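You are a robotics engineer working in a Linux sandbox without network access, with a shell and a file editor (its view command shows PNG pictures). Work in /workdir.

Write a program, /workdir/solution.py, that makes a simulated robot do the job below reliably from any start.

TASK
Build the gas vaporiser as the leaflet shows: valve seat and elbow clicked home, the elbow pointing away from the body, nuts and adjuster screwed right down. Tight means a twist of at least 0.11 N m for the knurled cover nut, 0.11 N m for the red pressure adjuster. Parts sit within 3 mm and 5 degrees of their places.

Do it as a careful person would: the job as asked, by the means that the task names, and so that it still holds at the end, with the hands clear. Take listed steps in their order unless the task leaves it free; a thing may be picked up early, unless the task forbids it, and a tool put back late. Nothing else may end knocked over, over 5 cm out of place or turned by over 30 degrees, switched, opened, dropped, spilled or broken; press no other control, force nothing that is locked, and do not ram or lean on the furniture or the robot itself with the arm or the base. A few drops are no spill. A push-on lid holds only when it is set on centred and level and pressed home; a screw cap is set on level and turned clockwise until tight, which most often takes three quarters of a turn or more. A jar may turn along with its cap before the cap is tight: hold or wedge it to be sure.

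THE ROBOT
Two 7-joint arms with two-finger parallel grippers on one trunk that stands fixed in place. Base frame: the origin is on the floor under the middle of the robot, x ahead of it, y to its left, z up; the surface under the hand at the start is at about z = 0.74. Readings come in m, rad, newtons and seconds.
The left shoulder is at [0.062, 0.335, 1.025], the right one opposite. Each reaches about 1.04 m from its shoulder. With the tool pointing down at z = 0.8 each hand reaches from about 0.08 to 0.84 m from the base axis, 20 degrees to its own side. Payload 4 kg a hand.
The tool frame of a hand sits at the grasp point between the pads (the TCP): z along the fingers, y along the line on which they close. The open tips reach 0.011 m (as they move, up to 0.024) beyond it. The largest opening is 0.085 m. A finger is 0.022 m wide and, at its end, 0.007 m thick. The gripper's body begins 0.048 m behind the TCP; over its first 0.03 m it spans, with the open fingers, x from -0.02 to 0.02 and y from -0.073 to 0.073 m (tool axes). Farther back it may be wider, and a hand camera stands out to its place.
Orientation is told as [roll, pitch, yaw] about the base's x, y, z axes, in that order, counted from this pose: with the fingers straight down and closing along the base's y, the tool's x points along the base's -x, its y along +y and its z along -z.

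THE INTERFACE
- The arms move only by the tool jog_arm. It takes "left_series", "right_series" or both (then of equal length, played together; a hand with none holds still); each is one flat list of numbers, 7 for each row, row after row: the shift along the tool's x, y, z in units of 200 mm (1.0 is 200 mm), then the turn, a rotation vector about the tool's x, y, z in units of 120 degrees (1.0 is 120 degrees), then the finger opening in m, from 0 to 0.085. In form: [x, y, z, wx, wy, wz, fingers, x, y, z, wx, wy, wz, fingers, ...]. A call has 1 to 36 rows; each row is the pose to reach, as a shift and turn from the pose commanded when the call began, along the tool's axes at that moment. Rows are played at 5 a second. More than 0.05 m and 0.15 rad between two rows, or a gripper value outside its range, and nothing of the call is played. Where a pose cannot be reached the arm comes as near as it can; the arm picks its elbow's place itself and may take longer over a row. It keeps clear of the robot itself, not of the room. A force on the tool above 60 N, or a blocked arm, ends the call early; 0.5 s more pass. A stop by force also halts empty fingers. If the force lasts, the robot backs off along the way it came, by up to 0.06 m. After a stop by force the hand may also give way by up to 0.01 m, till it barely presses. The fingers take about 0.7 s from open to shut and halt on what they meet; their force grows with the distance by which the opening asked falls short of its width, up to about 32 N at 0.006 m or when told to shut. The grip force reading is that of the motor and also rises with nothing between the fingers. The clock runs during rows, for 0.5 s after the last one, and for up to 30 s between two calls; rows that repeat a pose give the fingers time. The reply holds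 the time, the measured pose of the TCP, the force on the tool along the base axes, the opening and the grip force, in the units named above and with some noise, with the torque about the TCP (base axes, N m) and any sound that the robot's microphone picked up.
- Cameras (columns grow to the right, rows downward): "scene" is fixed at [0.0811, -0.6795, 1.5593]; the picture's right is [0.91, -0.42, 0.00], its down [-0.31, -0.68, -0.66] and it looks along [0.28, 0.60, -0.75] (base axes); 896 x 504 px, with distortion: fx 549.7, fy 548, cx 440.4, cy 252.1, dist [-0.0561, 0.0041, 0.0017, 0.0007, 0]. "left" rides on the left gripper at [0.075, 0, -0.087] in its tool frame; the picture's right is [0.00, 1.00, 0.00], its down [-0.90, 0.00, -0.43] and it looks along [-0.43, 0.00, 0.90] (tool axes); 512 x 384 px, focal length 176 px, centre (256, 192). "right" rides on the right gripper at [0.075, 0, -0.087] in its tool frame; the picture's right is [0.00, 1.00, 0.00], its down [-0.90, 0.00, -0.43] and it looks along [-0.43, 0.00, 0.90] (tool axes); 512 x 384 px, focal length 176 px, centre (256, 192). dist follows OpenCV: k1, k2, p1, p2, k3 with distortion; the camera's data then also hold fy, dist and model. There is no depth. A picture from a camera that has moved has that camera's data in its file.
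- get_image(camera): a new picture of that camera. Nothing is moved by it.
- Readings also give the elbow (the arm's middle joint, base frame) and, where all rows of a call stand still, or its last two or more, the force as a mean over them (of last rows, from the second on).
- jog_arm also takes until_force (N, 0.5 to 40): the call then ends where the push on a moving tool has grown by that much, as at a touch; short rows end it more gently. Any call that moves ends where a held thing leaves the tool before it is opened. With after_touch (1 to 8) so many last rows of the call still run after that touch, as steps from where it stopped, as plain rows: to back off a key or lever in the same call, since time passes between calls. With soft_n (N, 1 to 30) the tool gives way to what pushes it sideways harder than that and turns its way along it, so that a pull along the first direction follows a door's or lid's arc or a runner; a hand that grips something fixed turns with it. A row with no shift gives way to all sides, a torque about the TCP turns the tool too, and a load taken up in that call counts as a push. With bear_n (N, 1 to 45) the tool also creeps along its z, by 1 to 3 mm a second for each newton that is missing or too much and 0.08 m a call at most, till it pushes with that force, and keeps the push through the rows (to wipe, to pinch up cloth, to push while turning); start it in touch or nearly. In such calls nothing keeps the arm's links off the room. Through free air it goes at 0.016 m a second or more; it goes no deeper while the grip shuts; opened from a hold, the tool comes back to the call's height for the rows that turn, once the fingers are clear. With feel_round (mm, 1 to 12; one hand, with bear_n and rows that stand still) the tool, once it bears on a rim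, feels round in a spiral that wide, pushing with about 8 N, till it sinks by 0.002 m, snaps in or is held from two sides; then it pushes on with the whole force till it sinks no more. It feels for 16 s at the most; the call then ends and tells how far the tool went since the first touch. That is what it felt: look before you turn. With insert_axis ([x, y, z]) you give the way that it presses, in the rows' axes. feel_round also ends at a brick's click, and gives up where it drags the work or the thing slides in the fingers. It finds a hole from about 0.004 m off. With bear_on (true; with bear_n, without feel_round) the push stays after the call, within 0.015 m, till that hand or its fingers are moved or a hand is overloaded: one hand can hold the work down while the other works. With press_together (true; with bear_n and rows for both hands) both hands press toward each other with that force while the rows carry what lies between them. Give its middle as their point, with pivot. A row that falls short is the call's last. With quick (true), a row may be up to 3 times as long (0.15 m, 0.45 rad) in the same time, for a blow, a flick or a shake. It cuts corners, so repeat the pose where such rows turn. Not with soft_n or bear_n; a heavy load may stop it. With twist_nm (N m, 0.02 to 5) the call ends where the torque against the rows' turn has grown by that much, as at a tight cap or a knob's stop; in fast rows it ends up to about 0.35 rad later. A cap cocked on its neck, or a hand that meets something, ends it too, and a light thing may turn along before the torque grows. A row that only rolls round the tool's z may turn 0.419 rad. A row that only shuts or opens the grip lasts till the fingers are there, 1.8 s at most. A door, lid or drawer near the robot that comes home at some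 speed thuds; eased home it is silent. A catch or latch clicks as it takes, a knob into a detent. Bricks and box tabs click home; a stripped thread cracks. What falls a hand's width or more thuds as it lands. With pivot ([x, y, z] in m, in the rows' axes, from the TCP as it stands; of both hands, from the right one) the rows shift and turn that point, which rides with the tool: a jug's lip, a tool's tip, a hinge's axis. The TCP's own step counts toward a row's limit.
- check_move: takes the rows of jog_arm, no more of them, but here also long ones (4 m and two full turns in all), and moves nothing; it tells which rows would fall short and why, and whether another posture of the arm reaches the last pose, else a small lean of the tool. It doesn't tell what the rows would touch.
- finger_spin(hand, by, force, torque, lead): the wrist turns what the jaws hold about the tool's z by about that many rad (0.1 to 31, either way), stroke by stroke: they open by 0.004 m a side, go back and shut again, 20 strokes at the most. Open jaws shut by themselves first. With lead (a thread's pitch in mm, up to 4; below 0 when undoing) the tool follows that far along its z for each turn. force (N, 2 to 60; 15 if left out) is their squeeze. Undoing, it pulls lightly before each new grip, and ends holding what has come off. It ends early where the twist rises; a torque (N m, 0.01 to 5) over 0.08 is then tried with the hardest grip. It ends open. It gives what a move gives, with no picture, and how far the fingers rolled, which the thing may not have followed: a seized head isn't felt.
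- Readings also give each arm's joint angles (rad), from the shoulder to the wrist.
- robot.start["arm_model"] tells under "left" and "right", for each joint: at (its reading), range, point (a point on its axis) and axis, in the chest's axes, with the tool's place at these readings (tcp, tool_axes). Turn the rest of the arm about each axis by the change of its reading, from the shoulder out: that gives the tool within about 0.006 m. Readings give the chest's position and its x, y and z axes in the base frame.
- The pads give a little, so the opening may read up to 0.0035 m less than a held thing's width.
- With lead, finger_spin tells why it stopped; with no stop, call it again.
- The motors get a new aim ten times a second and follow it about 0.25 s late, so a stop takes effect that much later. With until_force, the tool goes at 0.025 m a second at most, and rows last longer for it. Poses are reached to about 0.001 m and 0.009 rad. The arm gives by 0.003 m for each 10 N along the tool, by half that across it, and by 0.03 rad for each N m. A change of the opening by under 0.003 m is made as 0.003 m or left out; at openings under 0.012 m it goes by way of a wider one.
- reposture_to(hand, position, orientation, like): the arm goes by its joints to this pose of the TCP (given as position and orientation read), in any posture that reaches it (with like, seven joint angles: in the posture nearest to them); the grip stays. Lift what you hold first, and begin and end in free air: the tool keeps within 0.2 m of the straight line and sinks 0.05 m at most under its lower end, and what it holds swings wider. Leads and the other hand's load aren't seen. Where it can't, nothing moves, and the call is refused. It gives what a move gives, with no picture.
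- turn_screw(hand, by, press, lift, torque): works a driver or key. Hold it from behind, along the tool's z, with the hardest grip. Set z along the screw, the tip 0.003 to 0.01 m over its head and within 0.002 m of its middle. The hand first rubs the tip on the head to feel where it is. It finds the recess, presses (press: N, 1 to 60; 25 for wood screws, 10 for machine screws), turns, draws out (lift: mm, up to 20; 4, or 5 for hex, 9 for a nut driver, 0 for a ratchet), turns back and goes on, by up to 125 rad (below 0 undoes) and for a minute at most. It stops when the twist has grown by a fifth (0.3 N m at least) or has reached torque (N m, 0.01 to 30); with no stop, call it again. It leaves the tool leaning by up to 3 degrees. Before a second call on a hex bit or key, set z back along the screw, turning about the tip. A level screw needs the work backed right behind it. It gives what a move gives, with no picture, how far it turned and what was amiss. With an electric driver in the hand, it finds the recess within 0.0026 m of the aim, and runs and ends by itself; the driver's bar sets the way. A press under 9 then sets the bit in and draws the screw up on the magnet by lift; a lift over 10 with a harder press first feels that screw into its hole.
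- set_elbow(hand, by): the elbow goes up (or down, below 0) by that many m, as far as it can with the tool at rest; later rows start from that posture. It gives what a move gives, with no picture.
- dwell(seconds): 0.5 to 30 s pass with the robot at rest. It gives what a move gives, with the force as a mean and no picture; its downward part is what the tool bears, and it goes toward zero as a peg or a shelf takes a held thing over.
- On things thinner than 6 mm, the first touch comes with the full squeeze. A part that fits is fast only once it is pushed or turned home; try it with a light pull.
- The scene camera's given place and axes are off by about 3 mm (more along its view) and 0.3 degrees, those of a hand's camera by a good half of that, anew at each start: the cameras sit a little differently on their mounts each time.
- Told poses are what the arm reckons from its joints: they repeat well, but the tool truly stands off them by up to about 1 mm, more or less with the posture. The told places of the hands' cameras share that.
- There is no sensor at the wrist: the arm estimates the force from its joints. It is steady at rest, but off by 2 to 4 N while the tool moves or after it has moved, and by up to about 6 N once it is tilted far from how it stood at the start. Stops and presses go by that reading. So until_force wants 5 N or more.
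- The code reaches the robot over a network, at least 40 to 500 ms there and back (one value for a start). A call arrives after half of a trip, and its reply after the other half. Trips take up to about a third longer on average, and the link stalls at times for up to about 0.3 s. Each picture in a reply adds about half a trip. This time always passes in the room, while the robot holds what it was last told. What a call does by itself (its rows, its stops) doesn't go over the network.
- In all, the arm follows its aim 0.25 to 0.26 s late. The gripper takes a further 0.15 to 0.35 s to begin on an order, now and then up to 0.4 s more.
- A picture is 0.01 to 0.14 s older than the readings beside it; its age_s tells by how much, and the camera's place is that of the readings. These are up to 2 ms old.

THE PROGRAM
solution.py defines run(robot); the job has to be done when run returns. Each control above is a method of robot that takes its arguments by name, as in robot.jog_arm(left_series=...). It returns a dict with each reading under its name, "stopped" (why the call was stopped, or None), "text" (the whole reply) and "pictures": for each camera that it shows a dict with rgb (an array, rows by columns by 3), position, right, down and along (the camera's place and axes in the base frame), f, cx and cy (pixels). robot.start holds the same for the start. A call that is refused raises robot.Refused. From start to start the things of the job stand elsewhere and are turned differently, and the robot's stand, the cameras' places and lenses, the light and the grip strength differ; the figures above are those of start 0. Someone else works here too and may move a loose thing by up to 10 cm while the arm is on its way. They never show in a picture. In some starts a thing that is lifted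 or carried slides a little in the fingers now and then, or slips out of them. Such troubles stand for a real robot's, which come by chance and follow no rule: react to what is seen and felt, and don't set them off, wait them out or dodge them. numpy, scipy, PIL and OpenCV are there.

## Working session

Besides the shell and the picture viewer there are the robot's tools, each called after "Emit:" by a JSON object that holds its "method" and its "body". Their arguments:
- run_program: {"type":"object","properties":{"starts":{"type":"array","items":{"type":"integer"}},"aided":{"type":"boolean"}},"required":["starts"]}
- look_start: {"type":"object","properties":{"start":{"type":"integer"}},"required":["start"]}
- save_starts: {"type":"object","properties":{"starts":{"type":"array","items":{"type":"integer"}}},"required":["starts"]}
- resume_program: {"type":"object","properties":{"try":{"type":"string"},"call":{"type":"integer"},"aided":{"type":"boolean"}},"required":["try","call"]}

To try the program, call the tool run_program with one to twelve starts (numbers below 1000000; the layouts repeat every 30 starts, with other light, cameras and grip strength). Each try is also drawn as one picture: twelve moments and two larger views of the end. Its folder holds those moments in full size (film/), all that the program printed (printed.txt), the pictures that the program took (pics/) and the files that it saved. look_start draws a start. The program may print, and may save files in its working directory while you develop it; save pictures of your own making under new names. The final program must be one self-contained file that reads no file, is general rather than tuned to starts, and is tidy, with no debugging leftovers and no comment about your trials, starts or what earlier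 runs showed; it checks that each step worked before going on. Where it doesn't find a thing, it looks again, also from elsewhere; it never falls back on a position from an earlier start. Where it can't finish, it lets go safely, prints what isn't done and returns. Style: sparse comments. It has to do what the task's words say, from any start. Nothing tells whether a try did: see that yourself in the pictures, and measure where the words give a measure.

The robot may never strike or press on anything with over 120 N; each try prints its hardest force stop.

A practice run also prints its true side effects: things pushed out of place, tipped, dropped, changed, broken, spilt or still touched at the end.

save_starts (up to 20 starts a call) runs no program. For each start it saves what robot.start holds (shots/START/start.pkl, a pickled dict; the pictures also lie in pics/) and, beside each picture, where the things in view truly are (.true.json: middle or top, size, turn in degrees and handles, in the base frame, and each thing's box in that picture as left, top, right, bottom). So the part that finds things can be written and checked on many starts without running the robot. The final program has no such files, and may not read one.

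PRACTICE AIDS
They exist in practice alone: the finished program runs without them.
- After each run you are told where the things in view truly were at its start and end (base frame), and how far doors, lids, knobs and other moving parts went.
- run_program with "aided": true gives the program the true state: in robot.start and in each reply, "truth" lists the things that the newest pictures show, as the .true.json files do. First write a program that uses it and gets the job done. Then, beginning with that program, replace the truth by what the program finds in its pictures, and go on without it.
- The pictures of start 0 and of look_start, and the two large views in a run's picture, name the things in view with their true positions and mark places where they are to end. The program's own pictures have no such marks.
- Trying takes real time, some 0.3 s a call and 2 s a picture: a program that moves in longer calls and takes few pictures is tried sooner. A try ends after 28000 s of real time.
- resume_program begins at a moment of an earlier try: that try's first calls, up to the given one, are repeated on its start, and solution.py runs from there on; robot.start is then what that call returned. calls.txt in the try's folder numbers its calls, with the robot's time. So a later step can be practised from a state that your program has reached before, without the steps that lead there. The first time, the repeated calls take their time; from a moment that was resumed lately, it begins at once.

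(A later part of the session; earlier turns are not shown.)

```bash
cd /workdir; sed -n 1,470p src/f_job.py
```

```text
# ---------------------------------------------------------------- getting about, looking, taking

def tip_corners(pose, width, thickness=0.0):
    return pose @ [(x, side * (width / 2 + thickness), tip_reach(width)) for x in (-0.011, 0.011) for side in (1, -1)]


def lowest_tip(pose, width):
    return tip_corners(pose, width)[:, 2].min()


def pinch(thing):
    """For a part in any posture: the middle and width of a grip, and the yaws at which it can be made."""
    kind, pose = thing.kind, thing.pose
    if kind is ELBOW and thing.posture != 'upright':
        return pose @ (0.0115, 0, 0.02), 0.049, pose.yaw + rad([90, 270])
    centre = pose @ (0, 0, (kind.tips + kind.height) / 2)
    if thing.posture == 'lying':
        return centre, kind.width, heading(pose.R[:, 2]) + rad([0, 180])
    if kind is ROCKER:
        centre = centre - 0.0135 * pose.R[:, 0]
    return centre, kind.width, pose.yaw + (rad([0, 180]) if kind.period == 360 else kind.turns)


def any_grips(thing):
    """All grips on a part however it lies: their cost, the tool's pose, its opening and its width when shut."""
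    kind = thing.kind
    leans = rad([(0, 0), (14, 0), (-14, 0), (28, 0), (-28, 0), *product((0, 14, -14), (8, -8))])
    for (centre, axis, length), yaw, (lean, cant) in product(thing.handles, rad(np.arange(0, 360, 15)), leans):
        R = down(yaw, lean) @ rot(cant * EX)
        along = abs(axis @ R[:, 1])
        width, shut = along * length + np.sqrt(1 - along ** 2) * kind.width, length if along > 0.7 else kind.width
        cost = 3 * min(along, 1.1 - along) + 20 * along * (kind is ROCKER)
        cost += 4 * norm(np.cross(axis, R[:, 2])) if kind.rim else abs(lean) + 4 * abs(cant)
        depths = (4, 1, -3.5) if abs(axis @ R[:, 0]) < 0.4 else (4, 1)
        for shift, spare, depth in np.array(list(product((0, 4, -4, 8, -8), (8, 5, 3.5), depths))) * MM:
            grasp = Pose(centre, R) @ Pose((shift, 0, depth - tip_reach(width)))
            grasp = grasp.shifted(max(0, TABLE + 0.002 - lowest_tip(grasp, width)) * EZ)
            yield cost + (shift / 0.008) ** 2 + 3 - 300 * spare - 150 * depth, grasp, width + spare, shut


class Hands:
    """Both arms over the bench."""

    def __init__(self, robot):
        self.robot, self.reading = robot, robot.start
        self.arms = [Arm(self, 'left'), Arm(self, 'right')]
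        self.bench = Bench()
        self.active, self.last_seen, self.clicks = None, np.array([0.5, 0.0, TABLE]), 0
        self.tried, self.made_room, self.misses = [], False, 0

    def use(self, arm):
        if self.active not in (None, arm):
            self.park(self.active)
        self.active = arm

    def park(self, arm):
        """Takes an arm out of the way, and back into its usual posture if it has left that."""
        if not arm.contorted:
            try:
                return self.travel(arm, arm.parking)
            except Setback:
                pass
        high = at_height(arm.aim.p, TABLE + 0.27)
        for p in (high, np.minimum(high, (0.45, 1, 2))):
            arm.move(Pose(p, arm.aim.R))
            arm.resync()
        if arm.tool.p[2] < TABLE + 0.17:
            raise Setback(f'the {arm.name} arm does not get clear')
        try:
            return arm.repose(arm.parking)
        except Setback:
            self.unwind(arm)
            return arm.repose(arm.parking)

    def unwind(self, arm):
        """Goes into the usual posture by small steps of the joints, on the way that has most room."""
        def room(way):
            centres, radii = arm.spheres([arm.pose_at(q) for q in way])
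            x, y, z = centres.reshape(-1, 3).T
            return min(self.bench.clearance(centres, radii), x.min() - 0.15, WALL - y.max(), z.min() - TABLE - 0.1)

        way = max((np.linspace(arm.read('joint angles'), (turn, lift, 0, bend, 0, 0.95, 0), 7)[1:]
                   for turn, lift, bend in product((-0.3, 0.1, 0.5), (0, 0.3), (1.4, 1.7))), key=room)
        for q in way if room(way) > 0.02 else ():
            arm.repose(arm.pose_at(q), q)

    def cost(self, arm, pose, opening=None, ignore=None, body=True):
        """How awkward a pose is; infinite if it is out of reach or touches something."""
        if not arm.reaches(pose) or arm.stretch(pose.shifted(at_height((0, 0), TABLE + 0.1 - pose.p[2]))) > 0.728:
            return np.inf
        gap = self.bench.clearance(*arm.spheres([pose], opening), ignore, body)
        if gap < 0.002:
            return np.inf
        return (max(0, 1 - gap / 0.025) * 3 + (arm.winding(pose) / rad(150)) ** 4 + max(0, arm.crossing(pose) - 0.8) * 5
                + ((arm.stretch(pose) - 0.48) / 0.24) ** 2 + 0.05 * abs(arm.winding(pose) - arm.winding(arm.aim)))

    def travel(self, arm, goal, opening=None, descend=True):
        """Rises as far as needed to pass over everything, goes across and, if asked to, down to the goal."""
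        for z in TABLE + np.arange(0.085, 0.33, 0.008):
            ends = [Pose(at_height(pose.p, max(z, pose.p[2])), pose.R) for pose in (arm.aim, goal)]
            path = ends[:1] + arm.steps(*ends, 0.015)
            gap = self.bench.clearance(*arm.spheres(path, max(arm.opening, opening or 0)))
            if gap > 0.012 and min(map(arm.stretch, path)) > 0.258:
                break
        if ends[0].p[2] > arm.aim.p[2] + 0.002:
            arm.go(ends[0], step=0.025)
        arm.go(*ends[1:], *[goal] * descend, opening=opening)

    def look_down(self, arm, point, height, yaw=None, opening=None):
        """A picture from straight above a point, or from as near to that as can be."""
        self.use(arm)
        if arm.contorted and not arm.hold and arm.aim.R[2, 2] < -0.99:
            self.park(arm)
        yaw = yaw_of(arm.aim.R) if yaw is None else yaw
        inward = -flat(arm.bearing(point))
        options = []
        for turn in rad(np.arange(-180, 180, 15)):
            R = down(yaw + turn)
            for back, up in product((0, 0.03, -0.04, 0.07, -0.08, 0.12), (0, 0.02, 0.04, 0.08)):
                pose = Pose(at_height(point, TABLE + height + up) + back * inward - R @ CAMERA_AT, R)
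                options.append((0.4 * abs(turn) + 25 * up + 40 * abs(back), pose))
        for _, pose in sorted(options, key=lambda option: option[0]):
            if arm.reaches(pose) and self.bench.clearance(*arm.spheres([pose], opening)) > 0.0125:
                self.travel(arm, pose, opening)
                return arm.look()
        raise Setback('there is no place from which to look')

    def nearest_arm(self, p):
        return min(self.arms, key=lambda arm: abs(norm(p[:2] - arm.shoulder[:2]) - 0.4) - 0.05 * (arm is self.active)
                   + max(0, -arm.side * arm.bearing(p) - 0.95))

    def overview(self, p):
        p = np.clip(p, (0.32, -0.55, TABLE), (0.66, 0.5, TABLE))
        arm = self.nearest_arm(p)
        return Patches(self.look_down(arm, p - arm.side * 0.075 * EY, 0.28, arm.side * np.pi / 2, 0.085))

    def survey(self):
        bench = self.bench
        for x in (0.5, 0.4):
            bench.pictures += [self.overview(np.array([x, y, TABLE])) for y in (-0.42, -0.26, -0.1, 0.1, 0.26, 0.42)]
            bench.leaflet = bench.find_leaflet(bench.pictures)
            bench.body = bench.find_body(bench.pictures)
            if bench.body is not None:
                for patches in bench.pictures:
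                    bench.notice(patches)
                return
        raise Setback('the body was not found')

    def calibrate(self, arm):
        """Three pictures of the body from round about tell how the camera really sits on the hand."""
        bench, reaches = self.bench, (8, 8, 6, 6, 4, 4, 3, 3, 2, 2, 1.5, 1.5)
        for least in (0.72, 0.72, 0.66):
            arm.mount[:] = 0
            bench.body = bench.find_body([Patches(self.look_down(arm, bench.body.p, 0.25, opening=0.085))]) or bench.body
            too_far = max(0, arm.stretch(Pose(bench.body.p, TOOL_DOWN)) - 0.66)
            centre = bench.body.p - too_far * flat(arm.bearing(bench.body.p))
            views, fits = [], []
            for yaw in rad([90, 180, 270])[::arm.side] + arm.bearing(centre):
                self.travel(arm, Pose(centre + 0.095 * EZ, down(yaw)), 0.085)
                views.append(arm.look())
            for shift, depth in product((0 * EX, EX, -EX, EY, -EY), (-0.005, 0, 0.005)):
                arm.mount[:] = 0, 0, depth, 0, 0, 0
                body, score = fit(views, bench.shape, bench.body.shifted(0.005 * shift), [5e-3, 5e-3, 0, 0, 0, 0.1],
                                  reaches, [3e-3] * 3 + [rad(0.2)] * 3)
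                fits.append((score, body, arm.mount.copy()))
            score, body, arm.mount[:] = max(fits, key=lambda option: option[0])
            if score > least:
                bench.body = body
                return
        raise Setback(f'the {arm.name} camera does not show the body clearly')

    def fit_body(self, view, least=0.5):
        """The body's exact pose, if the picture shows it about where it was."""
        bench = self.bench
        body, _ = search(view, bench.shape, bench.body, 0.006, rad([-3, -1.5, 0, 1.5, 3]))
        body, score = fit([view], bench.shape, body, [2e-3, 2e-3, 5e-4, 0, 0, 0.03])
        return Pose(at_height(body.p, TABLE), body.R) if score > least else None

    def find_body(self, arm, yaw=None):
        """Looks at the body from above, and round about if it is no longer there. Returns the picture."""
        bench, last = self.bench, self.bench.body.p
        for shift in [(0, 0, 0), (0, 0, 0), 0.1 * EY, -0.1 * EY, -0.1 * EX, 0.1 * EX]:
            view = self.look_down(arm, bench.body.p, 0.19, yaw)
            body = self.fit_body(view)
            if body:
                bench.body = body
                return view
            moved = bench.find_body([Patches(self.look_down(arm, last + shift, 0.28, yaw))])
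            bench.body = moved or bench.body
        raise Setback('the body was not found')

    def seek(self, kind):
        """The best known part of a kind; if there is none, looks from more and more places."""
        bench = self.bench
        alike = [thing.p for thing in bench.things if thing.kind.colours == kind.colours]
        places = [np.array([x, y, TABLE]) for x in (0.36, 0.5, 0.64) for y in np.arange(-0.48, 0.5, 0.16)]
        places = [self.last_seen] + sorted(places, key=lambda p: norm(p - self.last_seen))
        while True:
            found = [thing for thing in bench.things if thing.kind is kind]
            if found:
                return min(found, key=lambda thing: norm(thing.p - bench.body.p) - 2 * min(thing.score, 0.5))
            if alike and (len(places) < 18 or kind not in bench.dropped):
                p = alike.pop()
                bench.notice(Patches(self.look_down(self.nearest_arm(p), p, 0.17)))
            elif places:
                bench.notice(self.overview(places.pop(0)))
            else:
                return None

    def inspect(self, arm, thing, yaw=None):
        """The part as seen from close above; None if it is not there or is something else."""
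        bench, kind, self.last_seen = self.bench, thing.kind, thing.p
        try:
            view = self.look_down(arm, thing.p, 0.16 + kind.radius / 3, yaw, min(0.085, pinch(thing)[1] + 0.016))
        finally:
            bench.forget(thing)
        bench.notice(Patches(view))
        least = 0.3 if kind not in bench.dropped else 0.7 if kind.rim else 0.42
        there = [new for new in bench.things if new.kind is kind and norm(new.p - thing.p) < 0.015]
        bench.things = [new for new in bench.things if new not in there or new.score > least]
        return next((new for new in there if new.view is view and new.score > least), None)

    def upside_down(self, arm, thing, grasp):
        """Whether a standing part has its narrow foot on top, judged from above and from the side."""
        self.travel(arm, grasp, thing.kind.width + 0.016, descend=False)
        views, sigma = (thing.view, arm.look()), [1e-3, 1e-3, 0, 0, 0, 0]
        upright, flipped = (np.mean([fit([view], shape, thing.pose, sigma, (2, 1.5, 1.5))[1] for view in views])
                            for shape in (thing.kind.shape, posed(thing.kind.shape, thing.kind.flip)))
        return upright < flipped + 0.11

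    def close_on(self, arm, grasp, opening, slack=0.002):
        """Comes down to a pose and shuts the fingers; returns their width."""
        self.travel(arm, grasp, min(0.085, opening), descend=False)
        if arm.feel(grasp, 8):
            if arm.tool.p[2] > grasp.p[2] + slack:
                raise Blocked('a finger came down on something')
            arm.ease()
        arm.grip(0)
        return arm.width

    def take(self, arm, thing, grasp):
        """Comes down on a part, shuts the fingers on it and lifts it."""
        width = pinch(thing)[1]
        self.misses += 1
        if not -0.003 < self.close_on(arm, grasp, width + 0.016) - width < 0.002:
            self.bench.dropped.add(thing.kind)
            raise Setback(f'the fingers missed the {thing.kind.name}')
        self.misses = 0
        self.bench.forget(thing)
        arm.hold = Hold(thing, arm.tool, arm.width)
        arm.rise(0.02)
        return arm.hold

    def in_hand(self, arm, view):
        """How far a picture shows the held part off its place between the fingers; raises if it has slid."""
        hold, hidden = arm.hold, view.held
        shape = posed(hold.kind.shape, Pose((0, 0, 0), hold.pose.R))
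        sigma, view.held = [4e-4, 1e-3, 2e-3, 0, 0, 0.02 * bool(hold.kind.period)], ()
        fits = [fit([view], shape, view.tool @ Pose(hold.pose.p + sag * EZ), sigma, (2, 2, 1.5, 1.5))
                for sag in (0, 0.003, 0.006)]
        pose, score = fits[np.argmax([score for _, score in fits] - np.array([0, 0.03, 0.06]))]
        view.held, off = hidden, view.tool.inv() @ pose.p - hold.pose.p
        hold.sag = off[2] if hold.sag is None else hold.sag
        if score < 0.3 or norm(off[:2]) > 0.0018 or off[2] > min(hold.sag + 0.0023, 0.0038):
            raise Setback(f'the {hold.kind.name} has slid in the fingers')
        return off

    def set_down(self, arm, pose):
        """Lowers the held part to the table with the tool near a pose, lets go and looks how it has come to lie."""
        hold = arm.hold
        self.travel(arm, pose, descend=False)
        arm.go(pose.shifted(0.02 * EZ), step=0.02)
        arm.feel(pose.shifted(-0.04 * EZ), 6, 0.002)
        arm.release(0.014)
        self.last_seen = at_height(arm.tool @ hold.pose.p, TABLE)
        self.bench.dropped.add(hold.kind)
        arm.rise(0.05)
        self.bench.notice(Patches(self.look_down(arm, self.last_seen, 0.17)))

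    def free_spots(self, thing):
        """Spots on the table with room for a part, the handiest first."""
        spots = [np.array([x, y, TABLE]) for x in np.arange(0.3, 0.66, 0.025) for y in np.arange(-0.4, 0.4, 0.025)]
        spots.sort(key=lambda p: norm(p - thing.p) + norm(p - (0.48, 0, TABLE)))
        return (p for p in spots if self.bench.free(p, thing.kind.radius + 0.01, thing))

    def put_aside(self, arm):
        """Sets the held part on a free spot, whichever way it hangs. A rocker on its side is canted to fall flat."""
        hold = arm.hold
        hang = max(tip_reach(hold.width) + 0.003, hold.spheres[:, 2:].sum(1).max())
        cant = rad(-28) * round(hold.pose.R[1, 2]) * (hold.kind is ROCKER)
        for p in self.free_spots(hold.thing):
            for turn in rad([0, 45, -45, 90, -90, 180]):
                pose = Pose(p + hang * EZ, down(yaw_of(arm.aim.R) + turn) @ rot(cant * EX))
                if self.cost(arm, pose) < 2:
                    return self.set_down(arm, pose)
        return self.set_down(arm, hold.taken)

    def pull_body(self, away):
        """Draws the body a little way off a point, by a stud or its outlet, to make room round a part."""
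        bench, options = self.bench, []
        nuts = [step.at for step in bench.done if step.kind is NUT]
        for arm, at, side in product(self.arms, STUDS + [SPIGOT_AT], (0, np.pi)):
            width, tips = np.array((14.4, 30) if at is SPIGOT_AT else (20, 54) if at in nuts else (6, 52)) * MM
            grasp = bench.body @ Pose((*np.multiply(at, MM), tips + tip_reach(width)), down(heading(at) + side))
            way = 0.035 * flat(bench.body.yaw + heading(at))
            gaps = [distance(at_height(p - way, TABLE), bench.body_cylinders()).min()
                    for p in [away] + [thing.p for thing in bench.things]]
            cost = sum(self.cost(arm, pose, width + 0.012, body=False) for pose in (grasp, grasp.shifted(way)))
            cost += 100 * max(0, norm((bench.body.p + way)[:2] - (0.49, 0)) - 0.1) + sum(gap < 0.01 for gap in gaps[1:])
            options.append((cost - 300 * min(gaps[0], 0.035), arm, grasp, width, way))
        cost, arm, grasp, width, way = min(options, key=lambda option: option[0])
        if cost == np.inf:
            return False
        self.use(arm)
        if abs(self.close_on(arm, grasp, width + 0.012) - width) < 0.004:
            arm.feel(arm.aim.shifted(way), 20, 0.003)
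            bench.body = bench.body.shifted(at_height(arm.tool.p - grasp.p, 0))
        arm.release(0.012)
        arm.rise(0.05)
        self.find_body(arm)
        return True

    def room_round(self, thing, poses, *openings):
        """The least gap between the hand, its fingers taken at their true shape, and all but the given part."""
        local = np.vstack([hand_spheres(opening, fine=True) for opening in openings])
        return self.bench.clearance(np.array([pose @ local[:, :3] for pose in poses]), local[:, 3], thing)

    def arm_for(self, pose):
        arms = [arm for arm in self.arms if arm.reaches(pose) and arm.reaches(pose.shifted(0.06 * EZ))]
        return min(arms, key=lambda arm: abs(arm.winding(pose)), default=None)

    def drag(self, thing):
        """Presses on a cramped part with the shut fingers and draws it to where there is more room."""
        middle, half = thing.middle, thing.kind.width / 2
        walls = [c for c in self.bench.body_cylinders() if TABLE + c[3] > middle[2] - half + 0.004]

        def gain(way):
            before, midway, after = (distance(thing.p + k * way, walls).min() for k in (0, 0.5, 1))
            return after - before if midway > before - 0.0005 else 0

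        ways = [length * flat(angle) for length in (0.007, 0.013) for angle in rad(np.arange(0, 360, 20))]
        options = [(norm(offset) / 3 - gain(way), way, Pose(middle + half * EZ, down(yaw)) @ Pose((*offset, -tip_reach(0))))
                   for way in ways if walls and gain(way) > 0.002
                   for offset in product((0, 0.007, -0.007), (0, 0.003, -0.003)) for yaw in rad(np.arange(0, 360, 20))]
        for _, way, start in sorted(options, key=lambda option: option[0]):
            arm = self.arm_for(start)
            if arm and self.room_round(thing, [start.shifted(k * way) for k in (0, 0.5, 1)], 0) > 0.001:
                self.use(arm)
                self.travel(arm, start, 0, descend=False)
                arm.grip(0)
                if arm.feel(start.shifted(-0.006 * EZ), 6, 0.003):
                    arm.play([arm.aim] * 4 + arm.steps(arm.aim, arm.aim.shifted(way), 0.0015), bear_n=7)
                arm.rise(0.05)
                return True
        return False

    def best_grip(self, thing):
        """The surest grip that has room: its cost, the gap round the fingers, the arm, its pose and its opening."""
        def tightness(gap):
            return 250 * max(0, 0.004 - gap) + 2500 * max(0, 0.0012 - gap)

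        best, body = (np.inf,), np.array(self.bench.body_cylinders())
        for cost, grasp, opening, shut in sorted(any_grips(thing), key=lambda grip: grip[0]):
            if cost >= best[0]:
                break
            hopeful = cost + tightness(distance(tip_corners(grasp, opening, 0.007), body).min()) < best[0]
            arm = hopeful and self.arm_for(grasp)
            if arm:
                gap = self.room_round(thing, [grasp], opening, shut)
                tries = sum(norm(old.p - grasp.p) < 0.01 and abs(old.R[:, 1] @ grasp.R[:, 1]) > 0.9 for old in self.tried)
                cost += tightness(gap) + (arm.winding(grasp) / rad(150)) ** 4 + 2 * tries
                best = (cost, gap, arm, grasp, opening) if cost < best[0] else best
        if best[0] == np.inf:
            raise Setback(f'the {thing.kind.name} is out of reach')
        return best

    def retrieve(self, thing):
        """Gets hold of a part in an awkward place, after making room if need be, and puts it aside."""
        bench, kind = self.bench, thing.kind
        cost, gap, arm, grasp, opening = self.best_grip(thing)
        near = distance(thing.middle, bench.body_cylinders()).min()
        beside = near < 0.035 and thing.middle[2] < TABLE + 0.03 and norm(thing.p - bench.body.p) > 0.058
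        on_body = near < 0.02 and not kind.rim
        cramped = gap < 0.0005 or any(norm(old.p - grasp.p) < 0.015 for old in self.tried)
        if self.made_room:
            self.made_room = False
        elif beside:
            self.made_room = cramped and self.pull_body(thing.p)
        else:
            self.made_room = on_body and (cramped or cost > 3) and self.drag(thing)
        if self.made_room:
            raise Setback(f'there was no room round the {kind.name}')
        self.tried.append(grasp)
        self.use(arm)
        if self.close_on(arm, grasp, opening, 0.007) < 0.008:
            bench.missed.append(thing.middle)
            raise Setback(f'the fingers missed the {kind.name}')
        start = arm.aim
        caught = arm.feel(start.shifted(0.012 * EZ), 14, 0.003)
        if caught or (on_body and (arm.read('contact_force')[2] < -7 or not self.fit_body(arm.look(), 0.35))):
            arm.feel(start, 6, 0.003)
            raise Setback(f'the {kind.name} is caught')
        bench.forget(thing)
        arm.hold, self.tried = Hold(thing, start, arm.width), []
        self.put_aside(arm)

    def relocate(self, arm, thing, suits):
        """Moves a part to a free spot, turned as needed, where it suits."""
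        kind, (centre, width, yaws) = thing.kind, pinch(thing)
        tips = kind.tips if kind.rim else 0.003
        across = np.cross(flat(arm.bearing(centre)), EZ)
        options = []
        for lean, yaw in product(rad([0, 7, -7, 14, -14]), yaws):
            grasp = Pose(centre, rot(lean * across) @ down(yaw)) @ Pose((0, 0, 0.005 - tip_reach(width)))
            grasp = grasp.shifted((TABLE + tips - lowest_tip(grasp, width)) * EZ)
            askew = abs(lean * grasp.R[:, 1] @ np.cross(across, EZ))
            options.append((self.cost(arm, grasp, width + 0.016, thing) + 8 * abs(lean) + 20 * askew, grasp))
        cost, grasp = min(options, key=lambda option: option[0])
        for p in self.free_spots(thing) if cost < np.inf else ():
            for turn in rad([0, 45, -45, 90, -90, 135, -135, 180]):
                carry = Pose(p - thing.p) @ pivoted(thing.p, rz(turn))
                if self.cost(arm, carry @ grasp, width + 0.016, thing) < 3 and suits(thing.carried(carry)):
                    self.use(arm)
                    return self.set_down(arm, carry @ self.take(arm, thing, grasp).taken)
        return self.retrieve(thing)

    def tilts(self, arm, thing):
        """Ways to take a fallen part with a leaning hand and turn it over: (cost, grasp, end)."""
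        centre, width, yaws = pinch(thing)
        if thing.kind is ROCKER:  # stood on its end a little past upright, it falls over the right way
            tops, angle, depth, leans = [-thing.pose.R[:, 0]], rad(112), thing.kind.radius, [(rad(60), -1)]
        elif thing.posture == 'lying':
            tops, angle, depth = [flat(heading(thing.pose.R[:, 2]))], np.arccos(thing.pose.R[2, 2]), 0
            leans = [(angle / 3, 1), (angle * 2 / 3, -1)]
        else:
            tops, angle, depth = [flat(yaw) for yaw in yaws[::2]], np.pi / 2, thing.kind.width / 2
            leans = [(rad(30), 1), (rad(60), -1)]
        ways = []
        for top in tops:
            over = pivoted(centre, rot(np.cross(top, EZ) * angle))
            over = over.shifted((TABLE + depth - (over @ thing.pose.p)[2]) * EZ)
            for lean, side in leans:
                z = -np.cos(lean) * EZ - np.sin(lean) * top
                x = side * (np.cos(lean) * top - np.sin(lean) * EZ)
                grasp = Pose(centre + (0.006 - tip_reach(width)) * z, np.c_[x, np.cross(z, x), z])
                grasp = grasp.shifted(max(0, TABLE + 0.0012 - lowest_tip(grasp, width)) * EZ)
                grasp = grasp.shifted(max(0, TABLE + 0.0005 - lowest_tip(over @ grasp, width)) * top)
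                first = self.cost(arm, grasp, width + 0.016, thing.original)
                for turn in rad(np.arange(-180, 180, 30)) if first < np.inf else ():
                    end = pivoted(centre, rz(turn)) @ over @ grasp
                    cost = first + self.cost(arm, end, width + 0.016, thing.original) + 0.3 * abs(turn)
                    path = arm.steps(grasp.shifted(0.05 * EZ), end.shifted(0.05 * EZ), turn=0.25) if cost < np.inf else []
                    if path and all(0.285 < arm.stretch(pose) < 0.715 and arm.keeps_off_wall(pose) for pose in path) \
                            and self.bench.clearance(*arm.spheres(path, width), thing.original) > 0.01:
                        ways.append((cost, grasp, end))
        return sorted(ways, key=lambda way: way[0])

    def arm_to_turn(self, thing):
        """The arm that can best turn a fallen part where it lies, or else the nearest."""
        costs = {arm: way[0] for arm in self.arms for way in self.tilts(arm, thing)[:1]}
        return min(costs, key=costs.get) if costs else self.nearest_arm(thing.p)

    def turn_up(self, arm, thing):
        """Stands a lying part up, or lays an upside-down one on its side; if need be, moves it first."""
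        self.use(arm)
        for _, grasp, end in self.tilts(arm, thing)[:6]:
            if arm.can_follow([grasp.shifted(0.06 * EZ), grasp, end.shifted(0.05 * EZ), end]):
                self.take(arm, thing, grasp)
```

```bash
cd /workdir; sed -n 470,880p src/f_job.py
```

```text
                self.take(arm, thing, grasp)
                return self.set_down(arm, end)
        return self.relocate(arm, thing, lambda there: norm(there.p - thing.p) + norm(there.pose.R - thing.pose.R) > 0.05
                             and any(way[0] < 2 for way in self.tilts(arm, there)))


# ---------------------------------------------------------------- the build

class Job(Hands):
    def __init__(self, robot):
        super().__init__(robot)
        self.hold = None  # how the present step's part was taken
        self.seat = None  # the tool's pose on the body once the present step's part is in
        self.lost = None  # where the present step's part was dropped, till it is found
        self.shaken, self.redone, self.turns = False, set(), 0.0

    @property
    def step(self):
        return next(step for step in STEPS if step not in self.bench.done)

    def plan(self, step, thing, arms):
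        """The easiest way to take a standing part straight to its place: the arm, its pose and that pose on the part."""
        kind, options = step.kind, []
        for arm in arms:
            for side in (0, np.pi):
                grip = Pose((step.shift, 0, kind.tips + tip_reach(kind.width)), down(side))
                first, grasp = min(((self.cost(arm, pose, kind.width + 0.016, thing.original), pose) for pose in
                                    (thing.pose @ Pose((0, 0, 0), rz(turn)) @ grip for turn in kind.turns)),
                                   key=lambda option: option[0])
                then = min(self.placing_cost(arm, step, turn, grip) for turn in step.turns)
                options.append((first + then + 0.4 * (arm is not self.active), arm, grasp, grip))
        best = min(options, key=lambda option: option[0])
        return best[1:] if best[0] < np.inf else (None, None, None)

    def placing_cost(self, arm, step, turn, grip):
        high, low = (self.bench.body @ step.place(z, turn) @ grip for z in (step.entry + 0.04, step.home))
        reaches = arm.reaches(high) and arm.reaches(low)
        return min(20, self.cost(arm, low, step.kind.width + 0.01, body=False)) if reaches else np.inf

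    def recover_stray(self, step, around):
        """Looks from three sides for a part that does not lie plainly on the table, and puts it there."""
        bench, kind, thing = self.bench, step.kind, None
        for _ in range(2):
            arm = self.nearest_arm(around)
            spot = bench.body.p if bench.stage == 'empty' and norm(around - bench.body.p) < 0.05 else around
            pictures = [Patches(self.look_down(arm, spot + 0.045 * flat(a) + 0.03 * flat(yaw_of(arm.aim.R) + np.pi),
                                               0.19 + kind.radius / 2, opening=0.085)) for a in rad([0, 120, 240])]
            bench.body = self.fit_body(pictures[0].view) or bench.find_body(pictures, 0.6) or bench.body
            thing = bench.find_stray(pictures, kind, around, bench.body @ step.place(step.rest)) or thing
            if thing is None or norm(thing.p - around) < 0.04:
                break
            around = thing.p
        if thing:
            self.lost = around if self.lost is None else self.lost
            bench.things = [other for other in bench.things
                            if other.kind is not kind or norm(other.p - thing.p) > kind.radius + 0.005] + [thing]
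            try:
                self.retrieve(thing)
            finally:
                bench.forget(thing)
        self.lost = None
        return thing

    def account_for(self, step):
        """After a drop, finds the part again, and takes back the steps whose parts it has knocked off."""
        bench, kind = self.bench, step.kind
        if self.lost is not None:
            arm, self.last_seen = self.nearest_arm(self.lost), self.lost
            bench.dropped.add(kind)
            known = [thing.p for thing in bench.things]
            bench.notice(Patches(self.look_down(arm, self.lost, 0.2, opening=0.085)))
            if not any(thing.kind is kind and thing.score > (0.7 if kind.rim else 0.45)
                       and all(norm(thing.p - p) > 0.005 for p in known) for thing in bench.things):
                self.recover_stray(step, self.lost)
            self.lost = None
        if self.shaken and bench.done and bench.done[-1].kind in (ROCKER, SPRING, NYLON):
            last = bench.done[-1]
            self.find_body(self.active)
            if not self.sits(self.active, last):
                self.lost = bench.body.p
                bench.done.pop()
                raise Setback(f'the {last.kind.name} was knocked out of its place')
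        self.shaken = False

    def fetch(self, step):
        """Ends with the step's part upright in a hand that reaches its place."""
        bench, kind = self.bench, step.kind
        for _ in range(10):
            known = self.seek(kind)
            if known is None:
                places = [self.last_seen] * int(norm(self.last_seen - bench.body.p) > 0.05) + [bench.body.p]
                if any(self.recover_stray(step, p) for p in places + [big.p for big in bench.things if big.kind.rim]):
                    continue
                if kind in bench.dropped and norm(self.last_seen - bench.body.p) < 0.12:
                    self.pull_body(self.last_seen)
                raise Setback(f'the {kind.name} was not found')
            if known.posture == 'upright':
                planned, grasp, _ = self.plan(step, known, self.arms)
                arm = planned or self.nearest_arm(known.p)
            else:
                planned, grasp, arm = None, None, self.arm_to_turn(known)
            thing = self.inspect(arm, known, grasp and yaw_of(grasp.R))
            if thing is None:
                bench.missed.append(known.p)
                if kind in bench.dropped:
                    self.recover_stray(step, known.p)
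                continue
            if self.misses > 1:
                self.misses = 0
                self.retrieve(thing)
                continue
            if kind is ELBOW and thing.posture == 'upright' and shows_bore(thing.view, thing.pose):
                thing.flip()
            if kind is ROCKER and kind in bench.dropped and shows_underside(thing.view, thing.pose):
                thing.flip()
            _, grasp, grip = self.plan(step, thing, [arm]) if thing.posture == 'upright' else (None, None, None)
            if grasp and kind.necked and kind in bench.dropped and self.upside_down(arm, thing, grasp):
                thing.flip()
            if thing.posture != 'upright':
                self.turn_up(self.arm_to_turn(thing), thing)
            elif grasp:
                hold = self.take(arm, thing, grasp)
                if kind not in (COVER, ELBOW):
                    hold.pose.R = grip.R.T
                hold.pose.p[1] = 0
                hold.pose.p[1] = self.in_hand(arm, arm.look())[1]
                return arm
            elif planned or not self.plan(step, thing, self.arms)[0]:
                self.relocate(arm, thing, lambda there: self.plan(step, there, self.arms)[0])
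        raise Setback(f'the {kind.name} could not be taken')

    def line_up(self, arm, step):
        """Brings the held part over its place; returns the tool's pose with the part about to enter."""
        bench, grip = self.bench, arm.hold.pose.inv()
        for _ in range(3):
            turn = min(step.turns, key=lambda turn: self.placing_cost(arm, step, turn, grip))
            self.in_hand(arm, self.find_body(arm, yaw_of((bench.body @ step.place(0, turn) @ grip).R)))
            if self.placing_cost(arm, step, turn, grip) == np.inf:
                raise Setback(f'the place of the {step.kind.name} is out of reach')
            goal = bench.body @ step.place(step.entry + 0.0025, turn) @ grip
            self.travel(arm, goal, descend=False)
            view = arm.look()
            self.in_hand(arm, view)
            body, score = fit([view], bench.shape, bench.body, [1e-3, 1e-3, 0, 0, 0, 0.005])
            if len(view.outline(bench.shape, body)[0]) < 20 or (score > 0.25 and norm(body.p - bench.body.p) < 0.0025):
                return goal
        raise Setback('the body does not stay in its place')

    def lower(self, arm, step, goal, feel_round):
        """Lowers the held part from a pose till it bears; returns how far it stays above its place."""
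        def height():
            return (arm.tool @ arm.hold.pose.p)[2] - TABLE - step.rest

        arm.settle(goal, arm.hold.pose.p)
        arm.feel(arm.aim.shifted(-(height() + 0.005) * EZ), step=0.001)
        for options in ({}, {'feel_round': 2})[:1 + feel_round]:
            if height() > 0.0015:
                arm.bear(9, **options)
        above = height()
        arm.ease()
        return above

    def insert(self, arm, step):
        """Puts the held part into its place. If it catches, feels round, and then tries rings of spots."""
        for radius, spots in ((0, 0), (0.0009, 6), (0.0017, 10)):
            goal = self.line_up(arm, step)
            over = arm.aim
            shifts = [np.zeros(3)] + [radius * flat(2 * np.pi * i / spots) for i in range(spots)]
            for shift in () if arm.feel(goal.shifted(0.004 * EZ)) else shifts:
                above = self.lower(arm, step, goal.shifted(shift), not spots)
                if abs(above) < 0.0022:
                    return
                arm.go(Pose(at_height(arm.aim.p, goal.p[2] + 0.004), arm.aim.R), step=0.01)
                if not 0 < above < step.entry - step.rest + 0.002:
                    break
            arm.go(Pose(at_height(arm.aim.p, over.p[2]), arm.aim.R), step=0.01)
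        self.shaken = True
        raise Setback(f'the {step.kind.name} does not go in')

    def sits(self, arm, step):
        """Whether a picture from where the hand is, or else one from above, shows the part in its place."""
        bench, done = self.bench, self.bench.done
        bench.done = done if step in done else done + [step]
        try:
            for look in [arm.look] * (step.kind is not COVER) + [lambda: self.find_body(arm)]:
                view = look()
                bench.body = self.fit_body(view) or bench.body
                place = bench.body @ step.place(step.rest)
                pose, score = fit([view], step.kind.shape, place, [1e-3, 1e-3, 0, 0, 0, 0.03 * bool(step.kind.period)])
                if score > 0.25 and norm(pose.p - place.p) < 0.0025 and abs(wrap(pose.yaw - place.yaw)) < rad(4):
                    if step.kind is NYLON:
                        return not shows_bare_spring(view, place)
                    return step.kind is not COVER or shows_spring_seat(view, place)
            return False
        finally:
            bench.done = done

    def regrip(self, arm, step):
        """Shuts the fingers on the inserted part again."""
        if arm.opening < 0.003 < arm.width:
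            arm.release(0.006)
        self.find_body(arm, yaw_of((self.bench.body @ self.seat).R))
        width = self.close_on(arm, self.bench.body @ self.seat, step.kind.width + 0.006)
        if abs(width - step.kind.width) > 0.003:
            raise Dropped(f'the {step.kind.name} is not in its place', arm.tool.p)

    def misalignment(self, arm, step):
        """The angle by which the inserted part is turned from its place; None if it is not seen there."""
        bench, shape = self.bench, step.kind.shape
        self.find_body(arm)
        view = self.look_down(arm, bench.body @ (0.8 * step.place(0).p), 0.2)
        bench.body = self.fit_body(view, 0.6) or bench.body
        place = bench.body @ step.place(step.rest)
        pose, _ = search(view, shape, place, 0.002, rad(np.arange(-90, 91, 2)))
        pose, score = fit([view], shape, pose, [1e-3, 1e-3, 0, 0, 0, 0.05], (2, 1.5, 1.5))
        return wrap(pose.yaw - place.yaw) if score > 0.4 else None

    def align(self, arm, step):
        """Turns the inserted part till it points the right way; once it has clicked, it no longer turns."""
        for _ in range(4):
            error = self.misalignment(arm, step)
            if error is None or abs(error) < rad(2):
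                return
            self.regrip(arm, step)
            arm.move(pivoted(arm.aim.p, rz(-np.clip(error, -0.35, 0.35))) @ arm.aim)
            arm.release(0.005)
            arm.rise(0.04)

    def holds_fast(self, arm, step):
        """Tries the inserted part with a light pull, and keeps the fingers shut on it."""
        self.regrip(arm, step)
        start = arm.aim
        fast = arm.feel(start.shifted(0.005 * EZ), 6, 0.001)
        arm.move(start)
        return fast

    def take_out(self, arm, step, why):
        arm.hold, self.seat, self.shaken = self.hold, None, True
        arm.rise(step.entry - step.rest + 0.005)
        raise Setback(f'the {step.kind.name} {why}')

    def fell_in(self, arm, step):
        """Whether a part that slipped out over its place has come to rest there; if so, takes it again."""
        miss = (self.bench.body @ step.place(step.rest)).p - arm.tool @ self.hold.pose.p
        seat, arm.hold = self.bench.body.inv() @ arm.tool.shifted(miss), None
        if norm(miss[:2]) > 0.006:
            return False
        arm.rise(0.04)
        try:
            if not self.sits(arm, step):
                return False
        except Setback:
            return False
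        self.seat = seat
        self.regrip(arm, step)
        return True

    def put_in(self, step):
        """Brings a part to its place. A threaded one stays between the jaws; any other is let go and checked."""
        self.account_for(step)
        arm = self.fetch(step)
        self.clicks, self.turns, self.hold = 0, 0.0, arm.hold
        try:
            self.insert(arm, step)
            self.seat = self.bench.body.inv() @ arm.tool
        except Dropped:
            if not self.fell_in(arm, step):
                raise
        if step.lead:
            return
        arm.release(0.008 if step.kind.rim else 0.005)
        arm.rise(0.04)
        if step.kind is ELBOW and not self.clicks:
            self.align(arm, step)
        if not self.sits(arm, step) and step not in self.redone:
            self.redone.add(step)
            self.regrip(arm, step)
            if not self.clicks:
                self.take_out(arm, step, 'does not sit right')
            arm.release(0.005)
            arm.rise(0.04)

    def click_home(self, arm, step):
        """Presses on the part with shut fingers. If no click is heard, a light pull tells whether it holds."""
        top = self.bench.body @ step.place(step.rest + step.kind.height + tip_reach(0))
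        press = min((top @ Pose((0, 0, 0), down(side)) for side in (0, np.pi)),
                    key=lambda pose: self.cost(arm, pose, 0, body=False) + abs(arm.winding(pose) - arm.winding(arm.aim)))
        self.travel(arm, press, 0, descend=False)
        arm.grip(0)
        arm.feel(press.shifted(-0.008 * EZ), 6, 0.002)
        if abs(arm.tool.p[2] - press.p[2]) < 0.004:
            for force in (32, 40, 45):
                arm.bear(force)
                if self.clicks:
                    break
            arm.ease()
        arm.rise(0.04)
        if not self.clicks:
            if not self.holds_fast(arm, step):
                self.take_out(arm, step, 'did not click')
            arm.release(0.005)
            arm.rise(0.04)

    def tighten(self, arm, step):
        """Gives the thread a last turn while pressing the body to the table, then tries the twist."""
        arm.grip(0)
        arm.bear(8)
        arm.play([arm.aim @ Pose((0, 0, 0), rz(rad(a))) for a in (0, 3, 6, 9, 12, 12)], bear_n=8)
        arm.ease()
        arm.grip(step.kind.width + 0.008)
        return arm.spin(0.2, 0.13, step.lead)[1] and arm.width > step.kind.width / 2

    def screw_down(self, arm, step):
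        """Runs the thread down two turns at a time, the hand going down with it, till it is tight."""
        travel = (step.rest - step.home) / MM / step.lead
        limit, doubts = max(self.turns, travel) + 4, 0
        if arm.opening > 0 or arm.width < step.kind.width / 2:
            self.regrip(arm, step)
        while self.turns < limit and doubts < 3:
            rolled, seated = arm.spin(4 * np.pi, 0.08, step.lead)
            self.turns += max(0.25, rolled / (2 * np.pi))
            self.seat.p[2] = step.rest + self.hold.pose.p[2] - 0.7 * step.lead * MM * min(self.turns, travel)
            if arm.width < step.kind.width / 2 or (seated and self.turns < travel - 2.5):
                doubts += 1
                self.regrip(arm, step)
                continue
            arm.go(Pose(at_height(arm.aim.p, TABLE + self.seat.p[2]), down(yaw_of(arm.aim.R))))
            if seated and self.tighten(arm, step):
                return arm.rise(0.04)
        if not self.holds_fast(arm, step):
            self.take_out(arm, step, 'does not take the thread')
        raise Setback(f'the {step.kind.name} does not come down tight')

    def install(self):
        step = self.step
        if self.seat is None:
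            self.put_in(step)
        if step.lead:
            self.screw_down(self.active, step)
        elif step.clicks:
            self.click_home(self.active, step)
        self.bench.done.append(step)
        self.seat = None

    def recover(self, error):
        """Gets clear and puts down what is still in the hand."""
        arm = self.active
        if isinstance(error, Dropped):
            arm.hold, self.seat, self.lost = None, None, error.where
            self.shaken |= norm(self.lost - self.bench.body.p) < 0.08 + self.step.kind.radius
        if not arm.hold and arm.tool.p[2] < TABLE + 0.14:
            if arm.opening < 0.003 < arm.width:
                arm.grip(arm.width + 0.006)
            arm.move(arm.aim.shifted(0.05 * EZ), step=0.02)
            arm.resync()
        if isinstance(error, Stalled):
            self.park(arm)
        if arm.hold:
            self.lost = None
            try:
                self.put_aside(arm)
            except Blocked:
                self.lost = at_height(arm.tool.p, TABLE)
                arm.release(0.008)
                raise

    def attempt(self, action):
        error = None
        for _ in range(14):
            try:
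                if error and self.active:
                    self.recover(error)
                return action()
            except Setback as setback:
                print(f'Trying again: {setback}')
                error = setback
        raise error

    def prepare(self):
        for arm in self.arms:
            arm.repose(arm.parking)
        self.active = None
        self.survey()
        for arm in self.arms[::-1]:
            self.calibrate(arm)

    def build(self):
        self.attempt(self.prepare)
        for _ in range(2 * len(STEPS)):
            self.attempt(self.install)
            if len(self.bench.done) == len(STEPS):
                return
        raise Setback('parts keep coming out of their places')

    def stand_clear(self):
        arm = self.active
        for action in (lambda: self.recover(None), lambda: arm.hold and arm.release(0.008), lambda: self.park(arm)):
            try:
                action()
            except Setback as setback:
                print(setback)


def run(robot):
    job = Job(robot)
    try:
        job.build()
    except Setback as error:
        print('Not done:', ', '.join(step.kind.name for step in STEPS if step not in job.bench.done), f'({error})')
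    if job.active:
        job.stand_clear()
```

```bash
cd /workdir; cat /tmp/ev.py; cat dev/quick.py; cat dev/sm.sh; wc dev/log.py; grep -n "def \|^class" dev/log.py
```

```text
import re,glob,numpy as np
for r in sorted(glob.glob('/workdir/runs/036*')):
    L=open(r+'/log.txt').read().split('\n'); out=[]; last=None
    for i,l in enumerate(L):
        if 'NOTE forced' in l: out.append('\n   DROP'); last=None
        m=re.search(r'NOTE stray (.*?) v(\d+) (None|s\S+ at\((.*?)\) tilt(\d+)) truth\((.*?)\) tilt(\d+)',l)
        if m:
            t=np.array(m.group(6).split(),float)
            if np.hypot(*t[:2])>60: continue
            nxt=[x for x in L[i+1:i+8] if re.search('stray|retrieve|inspect|Trying|set_down',x)]
            err=None if m.group(3)=='None' else np.linalg.norm(np.array(m.group(4).split(),float)-t)
            if last is None or np.linalg.norm(t-last)>3: out.append(f"[{m.group(1)[-4:]} {t.round().astype(int).tolist()} r{np.hypot(*t[:2]):.0f} t{m.group(7)} v{m.group(2)}]".replace(', ',',')); last=t
            if err is None: out.append('none'); continue
            if err>5: out.append('x'); continue
            if nxt and 'retrieve' in nxt[0]:
                o=nxt[1] if len(nxt)>1 else ''
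                out.append('OK' if 'set_down' in o else 'blk' if 'came down' in o else 'miss' if 'missed' in o else 'caught' if 'caught' in o else 'slip' if 'slipped' in o else o[:30])
    print(r[-3:],' '.join(out)[:1100])
def short(self,arm,step):
    arm.spin(2.3,0.08,step.lead); arm.rise(0.04)
Job.screw_down=short
#!/bin/bash
# short summary of runs
for r in /workdir/runs/$1; do echo "#### $(basename $r)"; grep -E 'Trying|Not done|END|Error|Traceback|File|sits False|upside|regrip|relocate|turn_up|inspect.*None|left the tool|^==|NOTE' $r/log.txt | sed 's/; the commanded pose.*//' | cut -c1-${3:-120} | awk '/^==/{h=$0;next} {if(h){print h;h=""} print}' > /tmp/sm.txt; n=${2:-14}; if [ $(wc -l < /tmp/sm.txt) -gt $((n+2)) ]; then head -$n /tmp/sm.txt; echo ...; tail -2 /tmp/sm.txt; else cat /tmp/sm.txt; fi; done
  95  463 7342 dev/log.py
6:def log(*a): LOG.write(' '.join(map(str,a))+'\n'); LOG.flush()
10:def mm(v): return '('+' '.join(f'{x/MM:.1f}' for x in v)+')'
11:class Spy:
12:    def __init__(s,robot): s.r=robot; s.start=robot.start; s.Refused=robot.Refused; s.calls=open('trace.txt','w'); s.n=0
13:    def __getattr__(s,name):
14:        def call(**kw):
32:def tr(kind,p):
36:def look(self):
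43:def fit(*a,**k):
45:def hook(cls,name,before=None,after=None):
47:    def g(self,*a,**k):
56:def desc(t):
59:def begin(j): step=j.step; DEV['tag']=step.kind.name.replace(' ','_'); log(f"== {j.reading['time']} {step.kind.name}")
60:def strayed(b,r,c,pics,kind,around,place):
79:def felt(a,r,c,*x,**k):
82:def sat(j,r,c,a,step):
87:def init(self,robot): _init(self,robot); DEV['job']=self
90:def run(robot):
```

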